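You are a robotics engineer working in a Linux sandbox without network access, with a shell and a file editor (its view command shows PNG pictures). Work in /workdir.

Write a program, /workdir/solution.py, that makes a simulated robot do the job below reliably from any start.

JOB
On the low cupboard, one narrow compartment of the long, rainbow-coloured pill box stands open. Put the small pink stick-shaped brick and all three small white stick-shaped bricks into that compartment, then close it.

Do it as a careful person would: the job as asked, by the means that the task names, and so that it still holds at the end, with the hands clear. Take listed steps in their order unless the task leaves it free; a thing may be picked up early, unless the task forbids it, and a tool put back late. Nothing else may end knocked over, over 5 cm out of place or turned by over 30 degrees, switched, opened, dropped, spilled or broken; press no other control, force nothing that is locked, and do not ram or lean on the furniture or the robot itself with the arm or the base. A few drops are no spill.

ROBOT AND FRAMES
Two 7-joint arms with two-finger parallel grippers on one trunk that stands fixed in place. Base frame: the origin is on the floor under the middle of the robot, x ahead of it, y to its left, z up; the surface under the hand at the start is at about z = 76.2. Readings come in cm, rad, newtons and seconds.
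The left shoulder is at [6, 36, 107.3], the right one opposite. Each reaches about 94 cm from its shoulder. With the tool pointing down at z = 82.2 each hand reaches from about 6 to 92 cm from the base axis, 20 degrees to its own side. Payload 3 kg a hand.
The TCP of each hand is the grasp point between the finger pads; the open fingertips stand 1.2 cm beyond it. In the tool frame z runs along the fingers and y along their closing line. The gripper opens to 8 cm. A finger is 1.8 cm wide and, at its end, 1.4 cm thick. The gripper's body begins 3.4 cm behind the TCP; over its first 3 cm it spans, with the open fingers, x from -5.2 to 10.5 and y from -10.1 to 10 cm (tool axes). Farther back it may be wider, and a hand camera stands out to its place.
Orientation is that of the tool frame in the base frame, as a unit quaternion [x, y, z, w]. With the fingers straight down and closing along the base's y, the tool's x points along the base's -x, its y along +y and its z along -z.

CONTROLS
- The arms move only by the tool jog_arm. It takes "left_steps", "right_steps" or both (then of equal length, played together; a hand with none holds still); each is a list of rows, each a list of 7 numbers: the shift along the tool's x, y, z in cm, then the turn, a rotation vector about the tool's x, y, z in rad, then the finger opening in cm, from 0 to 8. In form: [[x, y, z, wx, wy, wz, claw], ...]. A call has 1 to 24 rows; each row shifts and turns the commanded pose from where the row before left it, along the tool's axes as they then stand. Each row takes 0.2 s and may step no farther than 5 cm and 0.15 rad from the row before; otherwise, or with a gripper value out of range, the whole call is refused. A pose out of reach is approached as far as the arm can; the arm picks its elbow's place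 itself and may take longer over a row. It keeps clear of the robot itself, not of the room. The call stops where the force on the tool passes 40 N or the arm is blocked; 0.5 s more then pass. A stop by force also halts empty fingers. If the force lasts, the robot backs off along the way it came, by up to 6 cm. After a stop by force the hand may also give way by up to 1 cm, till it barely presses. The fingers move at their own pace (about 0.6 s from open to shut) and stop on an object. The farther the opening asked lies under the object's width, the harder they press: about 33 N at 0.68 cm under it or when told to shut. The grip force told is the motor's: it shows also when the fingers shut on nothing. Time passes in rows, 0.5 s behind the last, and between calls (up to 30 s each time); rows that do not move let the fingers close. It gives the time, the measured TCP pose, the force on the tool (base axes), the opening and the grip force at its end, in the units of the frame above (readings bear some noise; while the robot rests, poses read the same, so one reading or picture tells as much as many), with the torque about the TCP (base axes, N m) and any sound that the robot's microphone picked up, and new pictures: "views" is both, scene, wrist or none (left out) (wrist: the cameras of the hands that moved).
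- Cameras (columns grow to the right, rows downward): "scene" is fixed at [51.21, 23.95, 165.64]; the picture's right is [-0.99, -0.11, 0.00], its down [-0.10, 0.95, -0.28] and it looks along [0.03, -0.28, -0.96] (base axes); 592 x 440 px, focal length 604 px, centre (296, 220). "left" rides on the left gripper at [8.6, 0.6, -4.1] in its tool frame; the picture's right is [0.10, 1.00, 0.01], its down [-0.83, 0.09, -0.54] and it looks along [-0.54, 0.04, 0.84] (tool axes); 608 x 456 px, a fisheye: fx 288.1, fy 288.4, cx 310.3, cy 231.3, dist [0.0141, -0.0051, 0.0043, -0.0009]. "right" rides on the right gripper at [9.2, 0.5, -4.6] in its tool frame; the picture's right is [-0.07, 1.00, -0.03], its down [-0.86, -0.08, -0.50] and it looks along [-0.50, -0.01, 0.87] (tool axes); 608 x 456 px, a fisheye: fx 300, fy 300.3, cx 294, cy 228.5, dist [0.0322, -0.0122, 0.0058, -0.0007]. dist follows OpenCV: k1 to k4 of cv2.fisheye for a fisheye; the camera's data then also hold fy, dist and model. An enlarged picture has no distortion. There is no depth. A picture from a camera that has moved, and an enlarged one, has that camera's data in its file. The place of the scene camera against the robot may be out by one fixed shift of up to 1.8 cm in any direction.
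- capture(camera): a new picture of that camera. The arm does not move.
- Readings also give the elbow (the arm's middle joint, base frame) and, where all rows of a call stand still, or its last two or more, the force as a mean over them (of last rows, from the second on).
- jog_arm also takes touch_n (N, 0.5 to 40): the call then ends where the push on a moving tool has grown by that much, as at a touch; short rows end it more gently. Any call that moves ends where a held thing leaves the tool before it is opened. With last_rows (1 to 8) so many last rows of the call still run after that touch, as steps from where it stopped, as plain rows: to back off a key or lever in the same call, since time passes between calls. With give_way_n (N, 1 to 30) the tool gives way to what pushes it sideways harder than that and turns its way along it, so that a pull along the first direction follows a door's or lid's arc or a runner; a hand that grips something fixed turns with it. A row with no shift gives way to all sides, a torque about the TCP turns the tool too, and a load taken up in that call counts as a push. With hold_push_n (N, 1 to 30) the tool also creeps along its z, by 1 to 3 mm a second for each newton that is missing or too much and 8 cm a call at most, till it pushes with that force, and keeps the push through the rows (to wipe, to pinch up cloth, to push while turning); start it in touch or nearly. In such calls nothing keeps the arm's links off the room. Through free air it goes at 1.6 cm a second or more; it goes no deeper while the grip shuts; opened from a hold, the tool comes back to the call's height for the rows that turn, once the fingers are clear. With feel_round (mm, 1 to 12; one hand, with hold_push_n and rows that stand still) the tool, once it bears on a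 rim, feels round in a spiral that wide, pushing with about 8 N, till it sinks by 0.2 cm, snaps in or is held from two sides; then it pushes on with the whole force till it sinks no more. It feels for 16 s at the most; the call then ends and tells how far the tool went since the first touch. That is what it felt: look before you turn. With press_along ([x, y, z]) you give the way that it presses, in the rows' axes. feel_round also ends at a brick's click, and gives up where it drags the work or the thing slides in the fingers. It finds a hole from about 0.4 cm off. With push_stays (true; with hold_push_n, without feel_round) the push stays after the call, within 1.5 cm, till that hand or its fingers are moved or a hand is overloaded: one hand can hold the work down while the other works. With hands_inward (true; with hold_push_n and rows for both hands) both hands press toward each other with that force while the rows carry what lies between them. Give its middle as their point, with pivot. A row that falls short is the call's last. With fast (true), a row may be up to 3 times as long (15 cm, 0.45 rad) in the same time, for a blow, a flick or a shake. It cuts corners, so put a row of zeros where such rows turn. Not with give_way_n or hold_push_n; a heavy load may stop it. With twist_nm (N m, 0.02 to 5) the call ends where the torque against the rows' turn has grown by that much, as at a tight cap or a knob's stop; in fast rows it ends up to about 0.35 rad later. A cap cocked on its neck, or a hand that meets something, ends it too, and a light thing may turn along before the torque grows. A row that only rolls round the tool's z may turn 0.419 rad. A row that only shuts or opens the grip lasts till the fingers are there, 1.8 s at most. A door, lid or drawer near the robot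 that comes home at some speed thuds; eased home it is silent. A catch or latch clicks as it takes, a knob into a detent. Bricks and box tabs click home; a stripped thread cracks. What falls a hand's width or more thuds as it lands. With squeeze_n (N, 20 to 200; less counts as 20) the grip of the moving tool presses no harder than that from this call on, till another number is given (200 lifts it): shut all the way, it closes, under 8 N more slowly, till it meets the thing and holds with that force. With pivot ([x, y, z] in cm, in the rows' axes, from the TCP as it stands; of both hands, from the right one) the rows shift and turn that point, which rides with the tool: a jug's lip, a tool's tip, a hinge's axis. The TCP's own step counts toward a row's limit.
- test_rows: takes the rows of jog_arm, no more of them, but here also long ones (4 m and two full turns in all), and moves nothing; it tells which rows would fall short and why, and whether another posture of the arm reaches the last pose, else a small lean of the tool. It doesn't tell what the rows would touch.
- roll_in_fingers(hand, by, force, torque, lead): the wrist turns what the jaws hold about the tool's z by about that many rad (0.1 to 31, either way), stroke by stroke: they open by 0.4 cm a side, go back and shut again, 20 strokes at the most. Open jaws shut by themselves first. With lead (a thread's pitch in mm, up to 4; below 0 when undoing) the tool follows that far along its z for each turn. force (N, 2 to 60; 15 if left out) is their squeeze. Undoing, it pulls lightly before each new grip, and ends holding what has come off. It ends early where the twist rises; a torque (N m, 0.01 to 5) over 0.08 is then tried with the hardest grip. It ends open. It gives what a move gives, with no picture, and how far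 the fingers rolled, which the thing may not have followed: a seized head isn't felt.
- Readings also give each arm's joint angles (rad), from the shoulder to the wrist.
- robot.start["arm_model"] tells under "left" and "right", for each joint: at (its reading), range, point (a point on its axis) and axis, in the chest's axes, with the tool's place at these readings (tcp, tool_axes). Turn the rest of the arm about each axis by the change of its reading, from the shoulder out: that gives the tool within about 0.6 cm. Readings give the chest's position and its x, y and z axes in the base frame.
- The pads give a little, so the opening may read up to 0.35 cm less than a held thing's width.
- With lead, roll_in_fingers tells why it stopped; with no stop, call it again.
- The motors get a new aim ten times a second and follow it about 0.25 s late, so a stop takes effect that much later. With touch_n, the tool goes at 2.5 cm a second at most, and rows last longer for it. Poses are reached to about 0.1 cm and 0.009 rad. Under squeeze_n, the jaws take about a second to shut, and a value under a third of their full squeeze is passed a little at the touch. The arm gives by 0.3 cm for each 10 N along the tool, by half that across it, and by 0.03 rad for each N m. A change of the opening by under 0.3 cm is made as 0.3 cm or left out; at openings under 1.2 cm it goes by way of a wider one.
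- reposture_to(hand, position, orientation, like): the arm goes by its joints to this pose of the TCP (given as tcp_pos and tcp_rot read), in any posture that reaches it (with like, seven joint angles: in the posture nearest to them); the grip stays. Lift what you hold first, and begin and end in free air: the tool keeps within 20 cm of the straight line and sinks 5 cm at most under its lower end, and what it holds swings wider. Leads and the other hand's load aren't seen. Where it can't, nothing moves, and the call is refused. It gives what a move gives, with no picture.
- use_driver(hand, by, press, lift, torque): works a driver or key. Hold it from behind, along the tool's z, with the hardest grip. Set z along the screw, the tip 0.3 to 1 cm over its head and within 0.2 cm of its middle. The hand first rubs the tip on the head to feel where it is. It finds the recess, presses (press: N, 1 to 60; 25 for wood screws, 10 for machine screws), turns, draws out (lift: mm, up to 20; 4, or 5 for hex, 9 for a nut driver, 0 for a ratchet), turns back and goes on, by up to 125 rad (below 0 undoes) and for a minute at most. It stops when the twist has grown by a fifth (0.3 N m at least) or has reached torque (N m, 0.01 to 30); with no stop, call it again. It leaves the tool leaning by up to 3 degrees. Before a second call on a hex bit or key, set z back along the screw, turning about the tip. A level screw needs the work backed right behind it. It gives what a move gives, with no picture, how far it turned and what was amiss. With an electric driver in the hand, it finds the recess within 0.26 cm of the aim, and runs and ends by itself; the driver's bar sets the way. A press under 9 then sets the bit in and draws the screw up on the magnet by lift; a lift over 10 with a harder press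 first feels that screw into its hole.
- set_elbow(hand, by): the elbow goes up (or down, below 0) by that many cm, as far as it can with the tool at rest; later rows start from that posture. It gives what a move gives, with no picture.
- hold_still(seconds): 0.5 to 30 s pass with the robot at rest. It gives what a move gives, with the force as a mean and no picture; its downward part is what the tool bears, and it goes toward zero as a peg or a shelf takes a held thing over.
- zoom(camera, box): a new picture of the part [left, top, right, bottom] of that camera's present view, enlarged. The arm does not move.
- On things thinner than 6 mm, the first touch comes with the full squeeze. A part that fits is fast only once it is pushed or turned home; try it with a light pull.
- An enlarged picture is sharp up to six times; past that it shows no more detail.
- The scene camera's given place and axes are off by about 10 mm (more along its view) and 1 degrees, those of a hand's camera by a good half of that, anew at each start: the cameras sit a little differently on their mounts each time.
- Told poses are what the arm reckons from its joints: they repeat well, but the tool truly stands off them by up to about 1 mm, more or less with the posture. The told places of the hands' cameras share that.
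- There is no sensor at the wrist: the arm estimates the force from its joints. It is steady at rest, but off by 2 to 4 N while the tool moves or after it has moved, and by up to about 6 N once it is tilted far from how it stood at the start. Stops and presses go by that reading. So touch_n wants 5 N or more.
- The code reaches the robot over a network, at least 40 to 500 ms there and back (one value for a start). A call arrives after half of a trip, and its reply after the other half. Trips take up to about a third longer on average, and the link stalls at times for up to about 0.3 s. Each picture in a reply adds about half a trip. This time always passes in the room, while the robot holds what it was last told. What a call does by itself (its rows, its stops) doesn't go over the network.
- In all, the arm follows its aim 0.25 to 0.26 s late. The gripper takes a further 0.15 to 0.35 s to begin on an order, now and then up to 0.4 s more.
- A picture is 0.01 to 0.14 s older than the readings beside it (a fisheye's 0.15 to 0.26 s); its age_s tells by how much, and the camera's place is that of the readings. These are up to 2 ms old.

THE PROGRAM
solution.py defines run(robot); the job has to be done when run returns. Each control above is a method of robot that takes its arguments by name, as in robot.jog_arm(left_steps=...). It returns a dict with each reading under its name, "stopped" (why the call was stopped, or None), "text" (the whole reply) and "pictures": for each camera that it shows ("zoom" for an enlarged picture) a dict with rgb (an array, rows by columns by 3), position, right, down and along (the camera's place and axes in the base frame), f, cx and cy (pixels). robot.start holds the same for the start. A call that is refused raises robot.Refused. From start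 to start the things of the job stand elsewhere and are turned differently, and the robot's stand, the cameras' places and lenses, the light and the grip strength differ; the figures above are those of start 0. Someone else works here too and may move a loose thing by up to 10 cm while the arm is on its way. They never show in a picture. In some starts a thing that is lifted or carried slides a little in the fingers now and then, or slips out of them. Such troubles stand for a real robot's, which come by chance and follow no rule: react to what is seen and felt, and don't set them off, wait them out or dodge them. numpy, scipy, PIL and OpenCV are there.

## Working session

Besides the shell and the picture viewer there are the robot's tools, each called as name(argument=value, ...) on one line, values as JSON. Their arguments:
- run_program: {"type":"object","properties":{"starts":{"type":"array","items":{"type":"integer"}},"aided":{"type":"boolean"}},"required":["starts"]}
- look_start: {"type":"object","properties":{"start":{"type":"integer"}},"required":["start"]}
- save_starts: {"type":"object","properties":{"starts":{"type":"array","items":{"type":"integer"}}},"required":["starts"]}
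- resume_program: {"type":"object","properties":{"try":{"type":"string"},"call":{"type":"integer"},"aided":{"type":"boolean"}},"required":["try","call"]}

Start 0 reads:
clock: 0.0
left_tcp_pos: [50.49, 36.38, 100.19]
left_tcp_rot: [0.0, 1.0, 0.0, 0.0]
left_contact_force: [0.0, 0.0, 0.0]
left_torque: [0.0, 0.0, 0.0]
left_finger_gap: 8.01
left_grip_force: 0.0
left_joint angles: [-0.03, -0.215, 0.021, 2.503, 0.005, 0.852, -0.014]
left_elbow: [7.37, 35.93, 139.91]
right_tcp_pos: [51.28, -17.55, 101.68]
right_tcp_rot: [0.0, 1.0, 0.0, 0.001]
right_contact_force: [0.0, 0.0, 0.0]
right_torque: [0.0, 0.0, 0.0]
right_finger_gap: 8.01
right_grip_force: 0.0
right_joint angles: [0.286, -0.11, 0.099, 2.346, 0.014, 0.904, 0.375]
right_elbow: [10.3, -33.89, 139.6]
chest position: [-0.0, -0.0, 107.29]
chest axes: [[1.0, 0.0, 0.0], [0.0, 1.0, 0.0], [0.0, 0.0, 1.0]]
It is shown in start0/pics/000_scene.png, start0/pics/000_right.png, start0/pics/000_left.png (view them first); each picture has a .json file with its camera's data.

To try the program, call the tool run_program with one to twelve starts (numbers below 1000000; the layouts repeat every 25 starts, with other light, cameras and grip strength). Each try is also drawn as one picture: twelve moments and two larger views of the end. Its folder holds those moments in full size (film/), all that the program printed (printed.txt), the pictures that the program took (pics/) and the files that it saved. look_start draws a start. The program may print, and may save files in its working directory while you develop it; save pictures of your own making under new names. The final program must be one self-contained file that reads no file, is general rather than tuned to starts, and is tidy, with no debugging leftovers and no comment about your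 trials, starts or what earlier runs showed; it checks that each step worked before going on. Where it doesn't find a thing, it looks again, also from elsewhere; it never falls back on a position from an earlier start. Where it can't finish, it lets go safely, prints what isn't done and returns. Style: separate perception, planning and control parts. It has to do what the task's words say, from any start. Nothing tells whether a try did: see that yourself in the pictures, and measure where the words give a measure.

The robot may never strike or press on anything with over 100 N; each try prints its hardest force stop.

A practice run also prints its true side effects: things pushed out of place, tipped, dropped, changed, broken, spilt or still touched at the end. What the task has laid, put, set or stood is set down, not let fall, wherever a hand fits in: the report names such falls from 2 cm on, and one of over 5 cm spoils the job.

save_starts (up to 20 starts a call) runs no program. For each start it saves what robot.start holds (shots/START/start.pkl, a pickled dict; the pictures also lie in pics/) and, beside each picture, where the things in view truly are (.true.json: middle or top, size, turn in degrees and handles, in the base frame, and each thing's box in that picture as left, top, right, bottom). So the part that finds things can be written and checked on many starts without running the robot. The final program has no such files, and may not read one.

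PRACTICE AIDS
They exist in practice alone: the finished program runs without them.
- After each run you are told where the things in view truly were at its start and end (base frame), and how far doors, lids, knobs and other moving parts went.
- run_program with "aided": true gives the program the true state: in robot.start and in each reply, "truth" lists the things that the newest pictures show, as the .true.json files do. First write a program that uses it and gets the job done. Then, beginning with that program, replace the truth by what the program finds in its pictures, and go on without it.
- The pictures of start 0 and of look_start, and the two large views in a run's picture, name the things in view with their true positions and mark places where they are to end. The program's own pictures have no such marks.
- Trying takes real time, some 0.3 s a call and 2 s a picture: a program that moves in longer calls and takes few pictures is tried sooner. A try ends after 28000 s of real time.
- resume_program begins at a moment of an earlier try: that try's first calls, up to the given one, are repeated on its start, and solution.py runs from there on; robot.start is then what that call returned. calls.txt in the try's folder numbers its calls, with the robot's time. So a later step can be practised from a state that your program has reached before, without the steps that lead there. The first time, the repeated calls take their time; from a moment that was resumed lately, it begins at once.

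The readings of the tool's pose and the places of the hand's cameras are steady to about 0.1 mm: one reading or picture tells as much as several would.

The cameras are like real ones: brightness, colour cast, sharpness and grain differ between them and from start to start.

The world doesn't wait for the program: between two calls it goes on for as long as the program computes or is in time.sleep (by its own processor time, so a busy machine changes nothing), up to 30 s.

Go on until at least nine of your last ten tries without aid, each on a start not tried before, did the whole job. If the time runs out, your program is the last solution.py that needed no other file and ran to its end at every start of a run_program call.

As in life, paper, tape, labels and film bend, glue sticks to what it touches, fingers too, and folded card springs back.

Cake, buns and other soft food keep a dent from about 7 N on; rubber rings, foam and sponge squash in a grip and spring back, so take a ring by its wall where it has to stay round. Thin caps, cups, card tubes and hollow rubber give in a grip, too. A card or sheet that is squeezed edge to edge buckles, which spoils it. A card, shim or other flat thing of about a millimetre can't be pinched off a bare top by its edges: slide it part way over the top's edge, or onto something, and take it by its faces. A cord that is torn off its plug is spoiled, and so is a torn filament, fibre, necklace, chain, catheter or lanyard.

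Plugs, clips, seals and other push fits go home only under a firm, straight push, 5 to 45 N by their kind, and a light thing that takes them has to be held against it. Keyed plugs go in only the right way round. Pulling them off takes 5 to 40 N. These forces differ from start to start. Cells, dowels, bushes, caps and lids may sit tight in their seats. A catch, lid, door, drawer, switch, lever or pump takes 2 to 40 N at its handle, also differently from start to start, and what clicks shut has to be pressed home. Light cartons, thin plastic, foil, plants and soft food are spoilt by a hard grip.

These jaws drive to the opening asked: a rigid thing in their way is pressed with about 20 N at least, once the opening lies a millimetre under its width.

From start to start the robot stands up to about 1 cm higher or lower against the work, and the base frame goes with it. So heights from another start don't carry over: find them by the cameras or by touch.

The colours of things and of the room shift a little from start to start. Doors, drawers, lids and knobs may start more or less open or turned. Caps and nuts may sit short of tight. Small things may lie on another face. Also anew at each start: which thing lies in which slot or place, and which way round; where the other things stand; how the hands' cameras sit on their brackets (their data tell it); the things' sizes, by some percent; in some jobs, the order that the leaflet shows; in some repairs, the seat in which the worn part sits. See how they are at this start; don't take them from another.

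```bash
cd /workdir; ls -laR . | head -50; cat start0/pics/*.json; nproc; free -g; python3 -V; pip list 2>/dev/null
```

```text
.:
total 16
drwxr-xr-x  4 agent agent 4096 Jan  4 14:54 .
drwxr-xr-x 22 root  root  4096 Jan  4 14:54 ..
drwxr-xr-x  2 agent agent 4096 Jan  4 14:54 pics
drwxr-xr-x  3 agent agent 4096 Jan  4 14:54 start0

./pics:
total 8
drwxr-xr-x 2 agent agent 4096 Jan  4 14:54 .
drwxr-xr-x 4 agent agent 4096 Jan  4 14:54 ..

./start0:
total 12
drwxr-xr-x 3 agent agent 4096 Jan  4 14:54 .
drwxr-xr-x 4 agent agent 4096 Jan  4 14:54 ..
drwxr-xr-x 2 agent agent 4096 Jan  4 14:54 pics

./start0/pics:
total 1044
drwxr-xr-x 2 agent agent   4096 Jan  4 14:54 .
drwxr-xr-x 3 agent agent   4096 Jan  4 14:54 ..
-rw-r--r-- 1 agent agent    272 Jan  1  1970 000_left.json
-rw-r--r-- 1 agent agent 377170 Jan  1  1970 000_left.png
-rw-r--r-- 1 agent agent    273 Jan  1  1970 000_right.json
-rw-r--r-- 1 agent agent 348262 Jan  1  1970 000_right.png
-rw-r--r-- 1 agent agent    196 Jan  1  1970 000_scene.json
-rw-r--r-- 1 agent agent 313569 Jan  1  1970 000_scene.png
{"position": [41.99, 37.01, 104.25], "right": [-0.0976, 0.9952, -0.0118], "down": [0.835, 0.0884, 0.543], "along": [0.5413, 0.0432, -0.8397], "f": 288.1, "cx": 310.3, "cy": 231.3, "fy": 288.4, "dist": [0.0141, -0.0051, 0.0043, -0.0009], "model": "fisheye", "age_s": 0.236}{"position": [42.09, -17.02, 106.29], "right": [0.0727, 0.997, 0.0289], "down": [0.8637, -0.0774, 0.498], "along": [0.4987, -0.0113, -0.8667], "f": 300.0, "cx": 294.0, "cy": 228.5, "fy": 300.3, "dist": [0.0322, -0.0122, 0.0058, -0.0007], "model": "fisheye", "age_s": 0.179}{"position": [51.21, 23.95, 165.64], "right": [-0.9943, -0.1063, 0.0], "down": [-0.102, 0.9544, -0.2805], "along": [0.0298, -0.2789, -0.9599], "f": 604.4, "cx": 296.0, "cy": 220.0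, "age_s": 0.043}2
               total        used        free      shared  buff/cache   available
Mem:               3           0           3           0           0           3
Swap:              0           0           0
Python 3.13.15
```

View /workdir/start0/pics/000_scene.png

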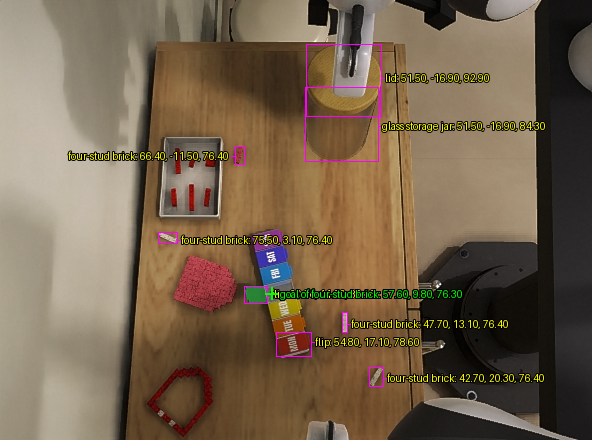

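View /workdir/start0/pics/000_right.png

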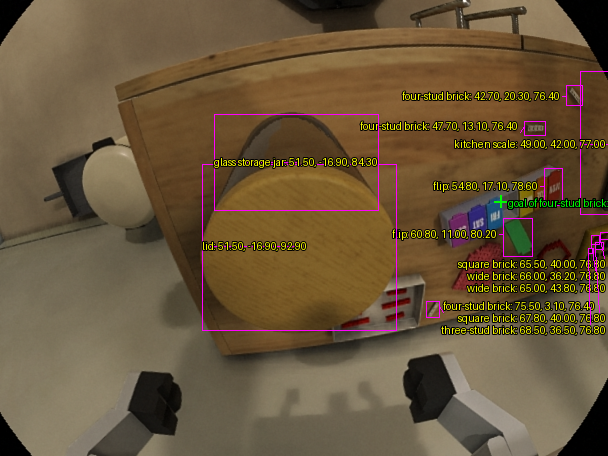

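View /workdir/start0/pics/000_left.png

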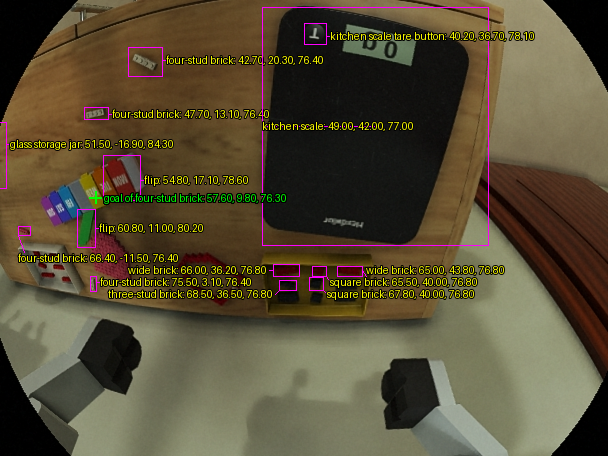

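save_starts(starts=[0,1,2,3,4,5,6,7,8,9,10,11,12,13,14,15,16,17,18,19])

```text
shots/0: start.pkl, pics/000_scene.true.json, pics/000_right.true.json, pics/000_left.true.json
shots/1: start.pkl, pics/000_scene.true.json, pics/000_right.true.json, pics/000_left.true.json
shots/2: start.pkl, pics/000_scene.true.json, pics/000_right.true.json, pics/000_left.true.json
shots/3: start.pkl, pics/000_scene.true.json, pics/000_right.true.json, pics/000_left.true.json
shots/4: start.pkl, pics/000_scene.true.json, pics/000_right.true.json, pics/000_left.true.json
shots/5: start.pkl, pics/000_scene.true.json, pics/000_right.true.json, pics/000_left.true.json
shots/6: start.pkl, pics/000_scene.true.json, pics/000_right.true.json, pics/000_left.true.json
shots/7: start.pkl, pics/000_scene.true.json, pics/000_right.true.json, pics/000_left.true.json
shots/8: start.pkl, pics/000_scene.true.json, pics/000_right.true.json, pics/000_left.true.json
shots/9: start.pkl, pics/000_scene.true.json, pics/000_right.true.json, pics/000_left.true.json
shots/10: start.pkl, pics/000_scene.true.json, pics/000_right.true.json, pics/000_left.true.json
shots/11: start.pkl, pics/000_scene.true.json, pics/000_right.true.json, pics/000_left.true.json
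shots/12: start.pkl, pics/000_scene.true.json, pics/000_right.true.json, pics/000_left.true.json
shots/13: start.pkl, pics/000_scene.true.json, pics/000_right.true.json, pics/000_left.true.json
shots/14: start.pkl, pics/000_scene.true.json, pics/000_right.true.json, pics/000_left.true.json
shots/15: start.pkl, pics/000_scene.true.json, pics/000_right.true.json, pics/000_left.true.json
shots/16: start.pkl, pics/000_scene.true.json, pics/000_right.true.json, pics/000_left.true.json
shots/17: start.pkl, pics/000_scene.true.json, pics/000_right.true.json, pics/000_left.true.json
shots/18: start.pkl, pics/000_scene.true.json, pics/000_right.true.json, pics/000_left.true.json
shots/19: start.pkl, pics/000_scene.true.json, pics/000_right.true.json, pics/000_left.true.json
```

```bash
cd /workdir; ls -R shots/0; cat shots/0/pics/000_scene.true.json; echo; cat shots/0/pics/000_left.true.json; python3 -c "
import pickle
d=pickle.load(open('shots/0/start.pkl','rb'))
for k,v in d.items():
    if k=='pictures':
        for c,p in v.items(): print(c,{a:(b if a!='rgb' else b.shape) for a,b in p.items()})
    else: print(k,v)
"; python3 -c "import cv2,numpy,scipy;print(cv2.__version__,numpy.__version__,scipy.__version__)"; python3 -c "import matplotlib"; python3 -c "import sklearn"; python3 -c "import torch"; which gcc g++
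```

```text
shots/0:
pics
start.pkl

shots/0/pics:
000_left.json
000_left.png
000_left.true.json
000_right.json
000_right.png
000_right.true.json
000_scene.json
000_scene.png
000_scene.true.json
{"time_s": 0.0, "things": [{"name": "four-stud brick", "centre": [66.4, -11.5, 76.4], "size": [2.8, 0.7, 0.6], "yaw": -98.0, "tilt": 0, "foot_top_z": [76.1, 76.7], "box": [235, 146, 244, 164]}, {"name": "parts box", "top": [57.6, 9.8, 76.3], "size": [1.8, 3.2], "yaw": -70.0}, {"name": "four-stud brick", "centre": [42.7, 20.3, 76.4], "size": [2.8, 0.7, 0.6], "yaw": -117.0, "tilt": 0, "foot_top_z": [76.1, 76.7], "box": [369, 367, 383, 386]}, {"name": "four-stud brick", "centre": [75.5, 3.1, 76.4], "size": [2.8, 0.7, 0.6], "yaw": 163.0, "tilt": 0, "foot_top_z": [76.1, 76.7], "box": [158, 232, 177, 243]}, {"name": "four-stud brick", "centre": [47.7, 13.1, 76.4], "size": [2.8, 0.7, 0.6], "yaw": 96.0, "tilt": 0, "foot_top_z": [76.1, 76.7], "box": [342, 312, 347, 332]}, {"name": "flip", "centre": [60.8, 11.0, 80.2], "handles": [[61.9, 11.4, 82.1]], "moves": "turns", "axis": [-0.34, 0.94, 0.0], "pivot": [59.6, 10.5, 78.5], "now": 125.0, "shut_open": [0.0, 125.0], "box": [244, 286, 267, 303]}, {"name": "lid", "centre": [51.5, -16.9, 92.9], "size": [10.0, 10.0, 2.5], "yaw": -130.0, "tilt": 0, "foot_top_z": [91.6, 94.1], "box": [306, 44, 381, 116]}, {"name": "glass storage jar", "centre": [51.5, -16.9, 84.3], "size": [10.0, 10.0, 16.4], "yaw": -130.0, "tilt": 0, "foot_top_z": [76.1, 92.5], "box": [305, 87, 378, 161]}, {"name": "kitchen scale", "centre": [49.0, 42.0, 77.0], "size": [17.0, 22.0, 1.8], "yaw": -92.0, "tilt": 0, "foot_top_z": [76.1, 77.9]}, {"name": "kitchen scale tare button", "centre": [40.2, 36.7, 78.1], "handles": [[40.2, 36.7, 78.2]], "moves": "slides", "axis": [0.0, 0.0,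 -1.0], "now": -0.0, "shut_open": [0.0, 0.2]}, {"name": "square brick", "centre": [65.5, 40.0, 76.8], "size": [1.4, 1.4, 0.6], "yaw": 86.0, "tilt": 0, "foot_top_z": [76.5, 77.1]}, {"name": "wide brick", "centre": [66.0, 36.2, 76.8], "size": [2.8, 1.4, 0.6], "yaw": 109.0, "tilt": 0, "foot_top_z": [76.5, 77.1]}, {"name": "wide brick", "centre": [65.0, 43.8, 76.8], "size": [2.8, 1.4, 0.6], "yaw": 88.0, "tilt": 0, "foot_top_z": [76.5, 77.1]}, {"name": "flip", "centre": [54.8, 17.1, 78.6], "handles": [[52.8, 16.4, 78.4]], "moves": "turns", "axis": [-0.34, 0.94, 0.0], "pivot": [56.9, 17.9, 78.5], "now": -0.0, "shut_open": [0.0, 125.0], "box": [276, 332, 311, 356]}, {"name": "square brick", "centre": [67.8, 40.0, 76.8], "size": [1.4, 1.4, 0.6], "yaw": 84.0, "tilt": 0, "foot_top_z": [76.5, 77.1]}, {"name": "three-stud brick", "centre": [68.5, 36.5, 76.8], "size": [2.1, 0.7, 0.6], "yaw": 82.0, "tilt": 0, "foot_top_z": [76.5, 77.1]}]}
{"time_s": 0.0, "things": [{"name": "four-stud brick", "centre": [66.4, -11.5, 76.4], "size": [2.8, 0.7, 0.6], "yaw": -98.0, "tilt": 0, "foot_top_z": [76.1, 76.7], "box": [18, 226, 30, 235]}, {"name": "parts box", "top": [57.6, 9.8, 76.3], "size": [1.8, 3.2], "yaw": -70.0}, {"name": "four-stud brick", "centre": [42.7, 20.3, 76.4], "size": [2.8, 0.7, 0.6], "yaw": -117.0, "tilt": 0, "foot_top_z": [76.1, 76.7], "box": [128, 47, 162, 76]}, {"name": "four-stud brick", "centre": [75.5, 3.1, 76.4], "size": [2.8, 0.7, 0.6], "yaw": 163.0, "tilt": 0, "foot_top_z": [76.1, 76.7], "box": [90, 276, 96, 291]}, {"name": "four-stud brick", "centre": [47.7, 13.1, 76.4], "size": [2.8, 0.7, 0.6], "yaw": 96.0, "tilt": 0, "foot_top_z": [76.1, 76.7], "box": [84, 107, 108, 119]}, {"name": "flip", "centre": [60.8, 11.0, 80.2], "handles": [[61.9, 11.4, 82.1]], "moves": "turns",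 "axis": [-0.34, 0.94, 0.0], "pivot": [59.6, 10.5, 78.5], "now": 125.0, "shut_open": [0.0, 125.0], "box": [77, 209, 95, 247]}, {"name": "lid", "centre": [51.5, -16.9, 92.9], "size": [10.0, 10.0, 2.5], "yaw": -130.0, "tilt": 0, "foot_top_z": [91.6, 94.1]}, {"name": "glass storage jar", "centre": [51.5, -16.9, 84.3], "size": [10.0, 10.0, 16.4], "yaw": -130.0, "tilt": 0, "foot_top_z": [76.1, 92.5], "box": [-20, 122, 6, 188]}, {"name": "kitchen scale", "centre": [49.0, 42.0, 77.0], "size": [17.0, 22.0, 1.8], "yaw": -92.0, "tilt": 0, "foot_top_z": [76.1, 77.9], "box": [262, 7, 488, 245]}, {"name": "kitchen scale tare button", "centre": [40.2, 36.7, 78.1], "handles": [[40.2, 36.7, 78.2]], "moves": "slides", "axis": [0.0, 0.0, -1.0], "now": -0.0, "shut_open": [0.0, 0.2], "box": [304, 23, 326, 44]}, {"name": "square brick", "centre": [65.5, 40.0, 76.8], "size": [1.4, 1.4, 0.6], "yaw": 86.0, "tilt": 0, "foot_top_z": [76.5, 77.1], "box": [312, 266, 326, 276]}, {"name": "wide brick", "centre": [66.0, 36.2, 76.8], "size": [2.8, 1.4, 0.6], "yaw": 109.0, "tilt": 0, "foot_top_z": [76.5, 77.1], "box": [273, 264, 299, 276]}, {"name": "wide brick", "centre": [65.0, 43.8, 76.8], "size": [2.8, 1.4, 0.6], "yaw": 88.0, "tilt": 0, "foot_top_z": [76.5, 77.1], "box": [337, 266, 362, 276]}, {"name": "flip", "centre": [54.8, 17.1, 78.6], "handles": [[52.8, 16.4, 78.4]], "moves": "turns", "axis": [-0.34, 0.94, 0.0], "pivot": [56.9, 17.9, 78.5], "now": -0.0, "shut_open": [0.0, 125.0], "box": [103, 155, 140, 200]}, {"name": "square brick", "centre": [67.8, 40.0, 76.8], "size": [1.4, 1.4, 0.6], "yaw": 84.0, "tilt": 0, "foot_top_z": [76.5, 77.1], "box": [309, 277, 323, 290]}, {"name": "three-stud brick", "centre": [68.5, 36.5, 76.8], "size": [2.1, 0.7, 0.6], "yaw": 82.0, "tilt": 0, "foot_top_z": [76.5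, 77.1], "box": [279, 280, 296, 290]}]}stopped None
text clock: 0.0
left_tcp_pos: [50.49, 36.38, 100.19]
left_tcp_rot: [0.0, 1.0, 0.0, 0.0]
left_contact_force: [0.0, 0.0, 0.0]
left_torque: [0.0, 0.0, 0.0]
left_finger_gap: 8.01
left_grip_force: 0.0
left_joint angles: [-0.03, -0.215, 0.021, 2.503, 0.005, 0.852, -0.014]
left_elbow: [7.37, 35.93, 139.91]
right_tcp_pos: [51.28, -17.55, 101.68]
right_tcp_rot: [0.0, 1.0, 0.0, 0.001]
right_contact_force: [0.0, 0.0, 0.0]
right_torque: [0.0, 0.0, 0.0]
right_finger_gap: 8.01
right_grip_force: 0.0
right_joint angles: [0.286, -0.11, 0.099, 2.346, 0.014, 0.904, 0.375]
right_elbow: [10.3, -33.89, 139.6]
chest position: [-0.0, -0.0, 107.29]
chest axes: [[1.0, 0.0, 0.0], [0.0, 1.0, 0.0], [0.0, 0.0, 1.0]]
clock 0.0
left_tcp_pos [50.49, 36.38, 100.19]
left_tcp_rot [0.0, 1.0, 0.0, 0.0]
left_contact_force [0.0, 0.0, 0.0]
left_torque [0.0, 0.0, 0.0]
left_finger_gap 8.01
left_grip_force 0.0
left_joint angles [-0.03, -0.215, 0.021, 2.503, 0.005, 0.852, -0.014]
left_elbow [7.37, 35.93, 139.91]
right_tcp_pos [51.28, -17.55, 101.68]
right_tcp_rot [0.0, 1.0, 0.0, 0.001]
right_contact_force [0.0, 0.0, 0.0]
right_torque [0.0, 0.0, 0.0]
right_finger_gap 8.01
right_grip_force 0.0
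right_joint angles [0.286, -0.11, 0.099, 2.346, 0.014, 0.904, 0.375]
right_elbow [10.3, -33.89, 139.6]
chest position [-0.0, -0.0, 107.29]
chest axes [[1.0, 0.0, 0.0], [0.0, 1.0, 0.0], [0.0, 0.0, 1.0]]
scene {'position': array([ 51.21,  23.95, 165.64]), 'right': array([-0.9943, -0.1063,  0.    ]), 'down': array([-0.102 ,  0.9544, -0.2805]), 'along': array([ 0.0298, -0.2789, -0.9599]), 'f': 604.4, 'cx': 296.0, 'cy': 220.0, 'age_s': 0.043, 'rgb': (440, 592, 3)}
right {'position': array([ 42.09, -17.02, 106.29]), 'right': array([0.0727, 0.997 , 0.0289]), 'down': array([ 0.8637, -0.0774,  0.498 ]), 'along': array([ 0.4987, -0.0113, -0.8667]), 'f': 300.0, 'cx': 294.0, 'cy': 228.5, 'fy': 300.3, 'dist': array([ 0.0322, -0.0122,  0.0058, -0.0007]), 'model': 'fisheye', 'age_s': 0.179, 'rgb': (456, 608, 3)}
left {'position': array([ 41.99,  37.01, 104.25]), 'right': array([-0.0976,  0.9952, -0.0118]), 'down': array([0.835 , 0.0884, 0.543 ]), 'along': array([ 0.5413,  0.0432, -0.8397]), 'f': 288.1, 'cx': 310.3, 'cy': 231.3, 'fy': 288.4, 'dist': array([ 0.0141, -0.0051,  0.0043, -0.0009]), 'model': 'fisheye', 'age_s': 0.236, 'rgb': (456, 608, 3)}
arm_model {'left': {'at': [-0.03019, -0.21398, 0.02182, 2.50315, 0.00611, 0.85242, -0.01344], 'range': [[-2.86234, 2.86234], [-1.72788, 1.72788], [-2.86234, 2.86234], [0.10472, 3.03687], [-2.86234, 2.86234], [-0.57596, 3.12414], [-3.64774, 2.07694]], 'point': [[6.0, 36.0, 0.0], [6.0, 36.0, 0.0], [-0.71, 35.8, 30.88], [7.35, 35.86, 32.63], [41.69, 36.25, 13.57], [41.69, 36.25, 13.57], [50.49, 36.37, 2.87]], 'axis': [[0.0, 0.0, -1.0], [-0.0301, 0.9995, 0.0], [0.2123, 0.0064, -0.9772], [-0.0089, 1.0, 0.0046], [-0.7528, -0.0097, 0.6582], [-0.0129, 0.9999, 0.0001], [0.0, -0.0001, 1.0]], 'slides': [False, False, False, False, False, False, False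], 'tcp': [50.49, 36.37, -7.13], 'tool_axes': [[-1.0, 0.0005, 0.0], [0.0005, 1.0, 0.0001], [0.0, 0.0001, -1.0]]}, 'right': {'at': [0.28588, -0.10926, 0.09983, 2.34555, 0.01379, 0.90338, 0.37594], 'range': [[-2.86234, 2.86234], [-1.72788, 1.72788], [-2.86234, 2.86234], [0.10472, 3.03687], [-2.86234, 2.86234], [-0.57596, 3.12414], [-3.64774, 2.07694]], 'point': [[6.0, -36.0, 0.0], [6.0, -36.0, 0.0], [2.69, -36.97, 31.41], [10.29, -33.88, 32.31], [43.07, -20.8, 15.07], [43.07, -20.8, 15.07], [51.26, -17.56, 4.38]], 'axis': [[0.0, 0.0, 1.0], [-0.2821, 0.9594, 0.0], [-0.1047, -0.0308, 0.994], [-0.3756, 0.9267, -0.0109], [0.7312, 0.2892, -0.6178], [-0.3677, 0.9299, 0.0], [0.0013, 0.0005, -1.0]], 'slides': [False, False, False, False, False, False, False], 'tcp': [51.28, -17.55, -5.62], 'tool_axes': [[-1.0, -0.0006, -0.0013], [-0.0006, 1.0, 0.0005], [0.0013, 0.0005, -1.0]]}}
4.12.0 2.3.5 1.16.1Traceback (most recent call last):
  File "<string>", line 1, in <module>
    import matplotlib
ModuleNotFoundError: No module named 'matplotlib'
Traceback (most recent call last):
  File "<string>", line 1, in <module>
    import sklearn
ModuleNotFoundError: No module named 'sklearn'
Traceback (most recent call last):
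  File "<string>", line 1, in <module>
    import torch
ModuleNotFoundError: No module named 'torch'
which: no gcc in (/usr/local/sbin:/usr/local/bin:/usr/sbin:/usr/bin:/sbin:/bin)
which: no g++ in (/usr/local/sbin:/usr/local/bin:/usr/sbin:/usr/bin:/sbin:/bin)
```

```bash
cd /workdir; mkdir -p tmp; cat > tmp/mont.py <<'E'
import pickle,cv2,numpy as np,sys
def load(s): return pickle.load(open(f'/workdir/shots/{s}/start.pkl','rb'))
for k in range(0,20,6):
    ims=[]
    for s in range(k,k+6):
        im=np.zeros((480,640,3),np.uint8)
        if s<20:
            r=load(s)['pictures']['scene']['rgb']
            print(s,r.shape)
            r=r[:480,:640]
            im[:r.shape[0],:r.shape[1]]=r[...,::-1]
            cv2.putText(im,str(s),(5,25),0,0.8,(0,255,0),2)
        ims.append(im)
    cv2.imwrite(f'/workdir/tmp/m{k}.png',np.vstack([np.hstack(ims[:3]),np.hstack(ims[3:])]))
E
python3 tmp/mont.py
```

```text
0 (440, 592, 3)
1 (440, 592, 3)
2 (440, 592, 3)
3 (440, 592, 3)
4 (440, 592, 3)
5 (440, 592, 3)
6 (440, 592, 3)
7 (440, 592, 3)
8 (440, 592, 3)
9 (440, 592, 3)
10 (440, 592, 3)
11 (440, 592, 3)
12 (440, 592, 3)
13 (440, 592, 3)
14 (440, 592, 3)
15 (440, 592, 3)
16 (440, 592, 3)
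17 (440, 592, 3)
18 (440, 592, 3)
19 (440, 592, 3)
```

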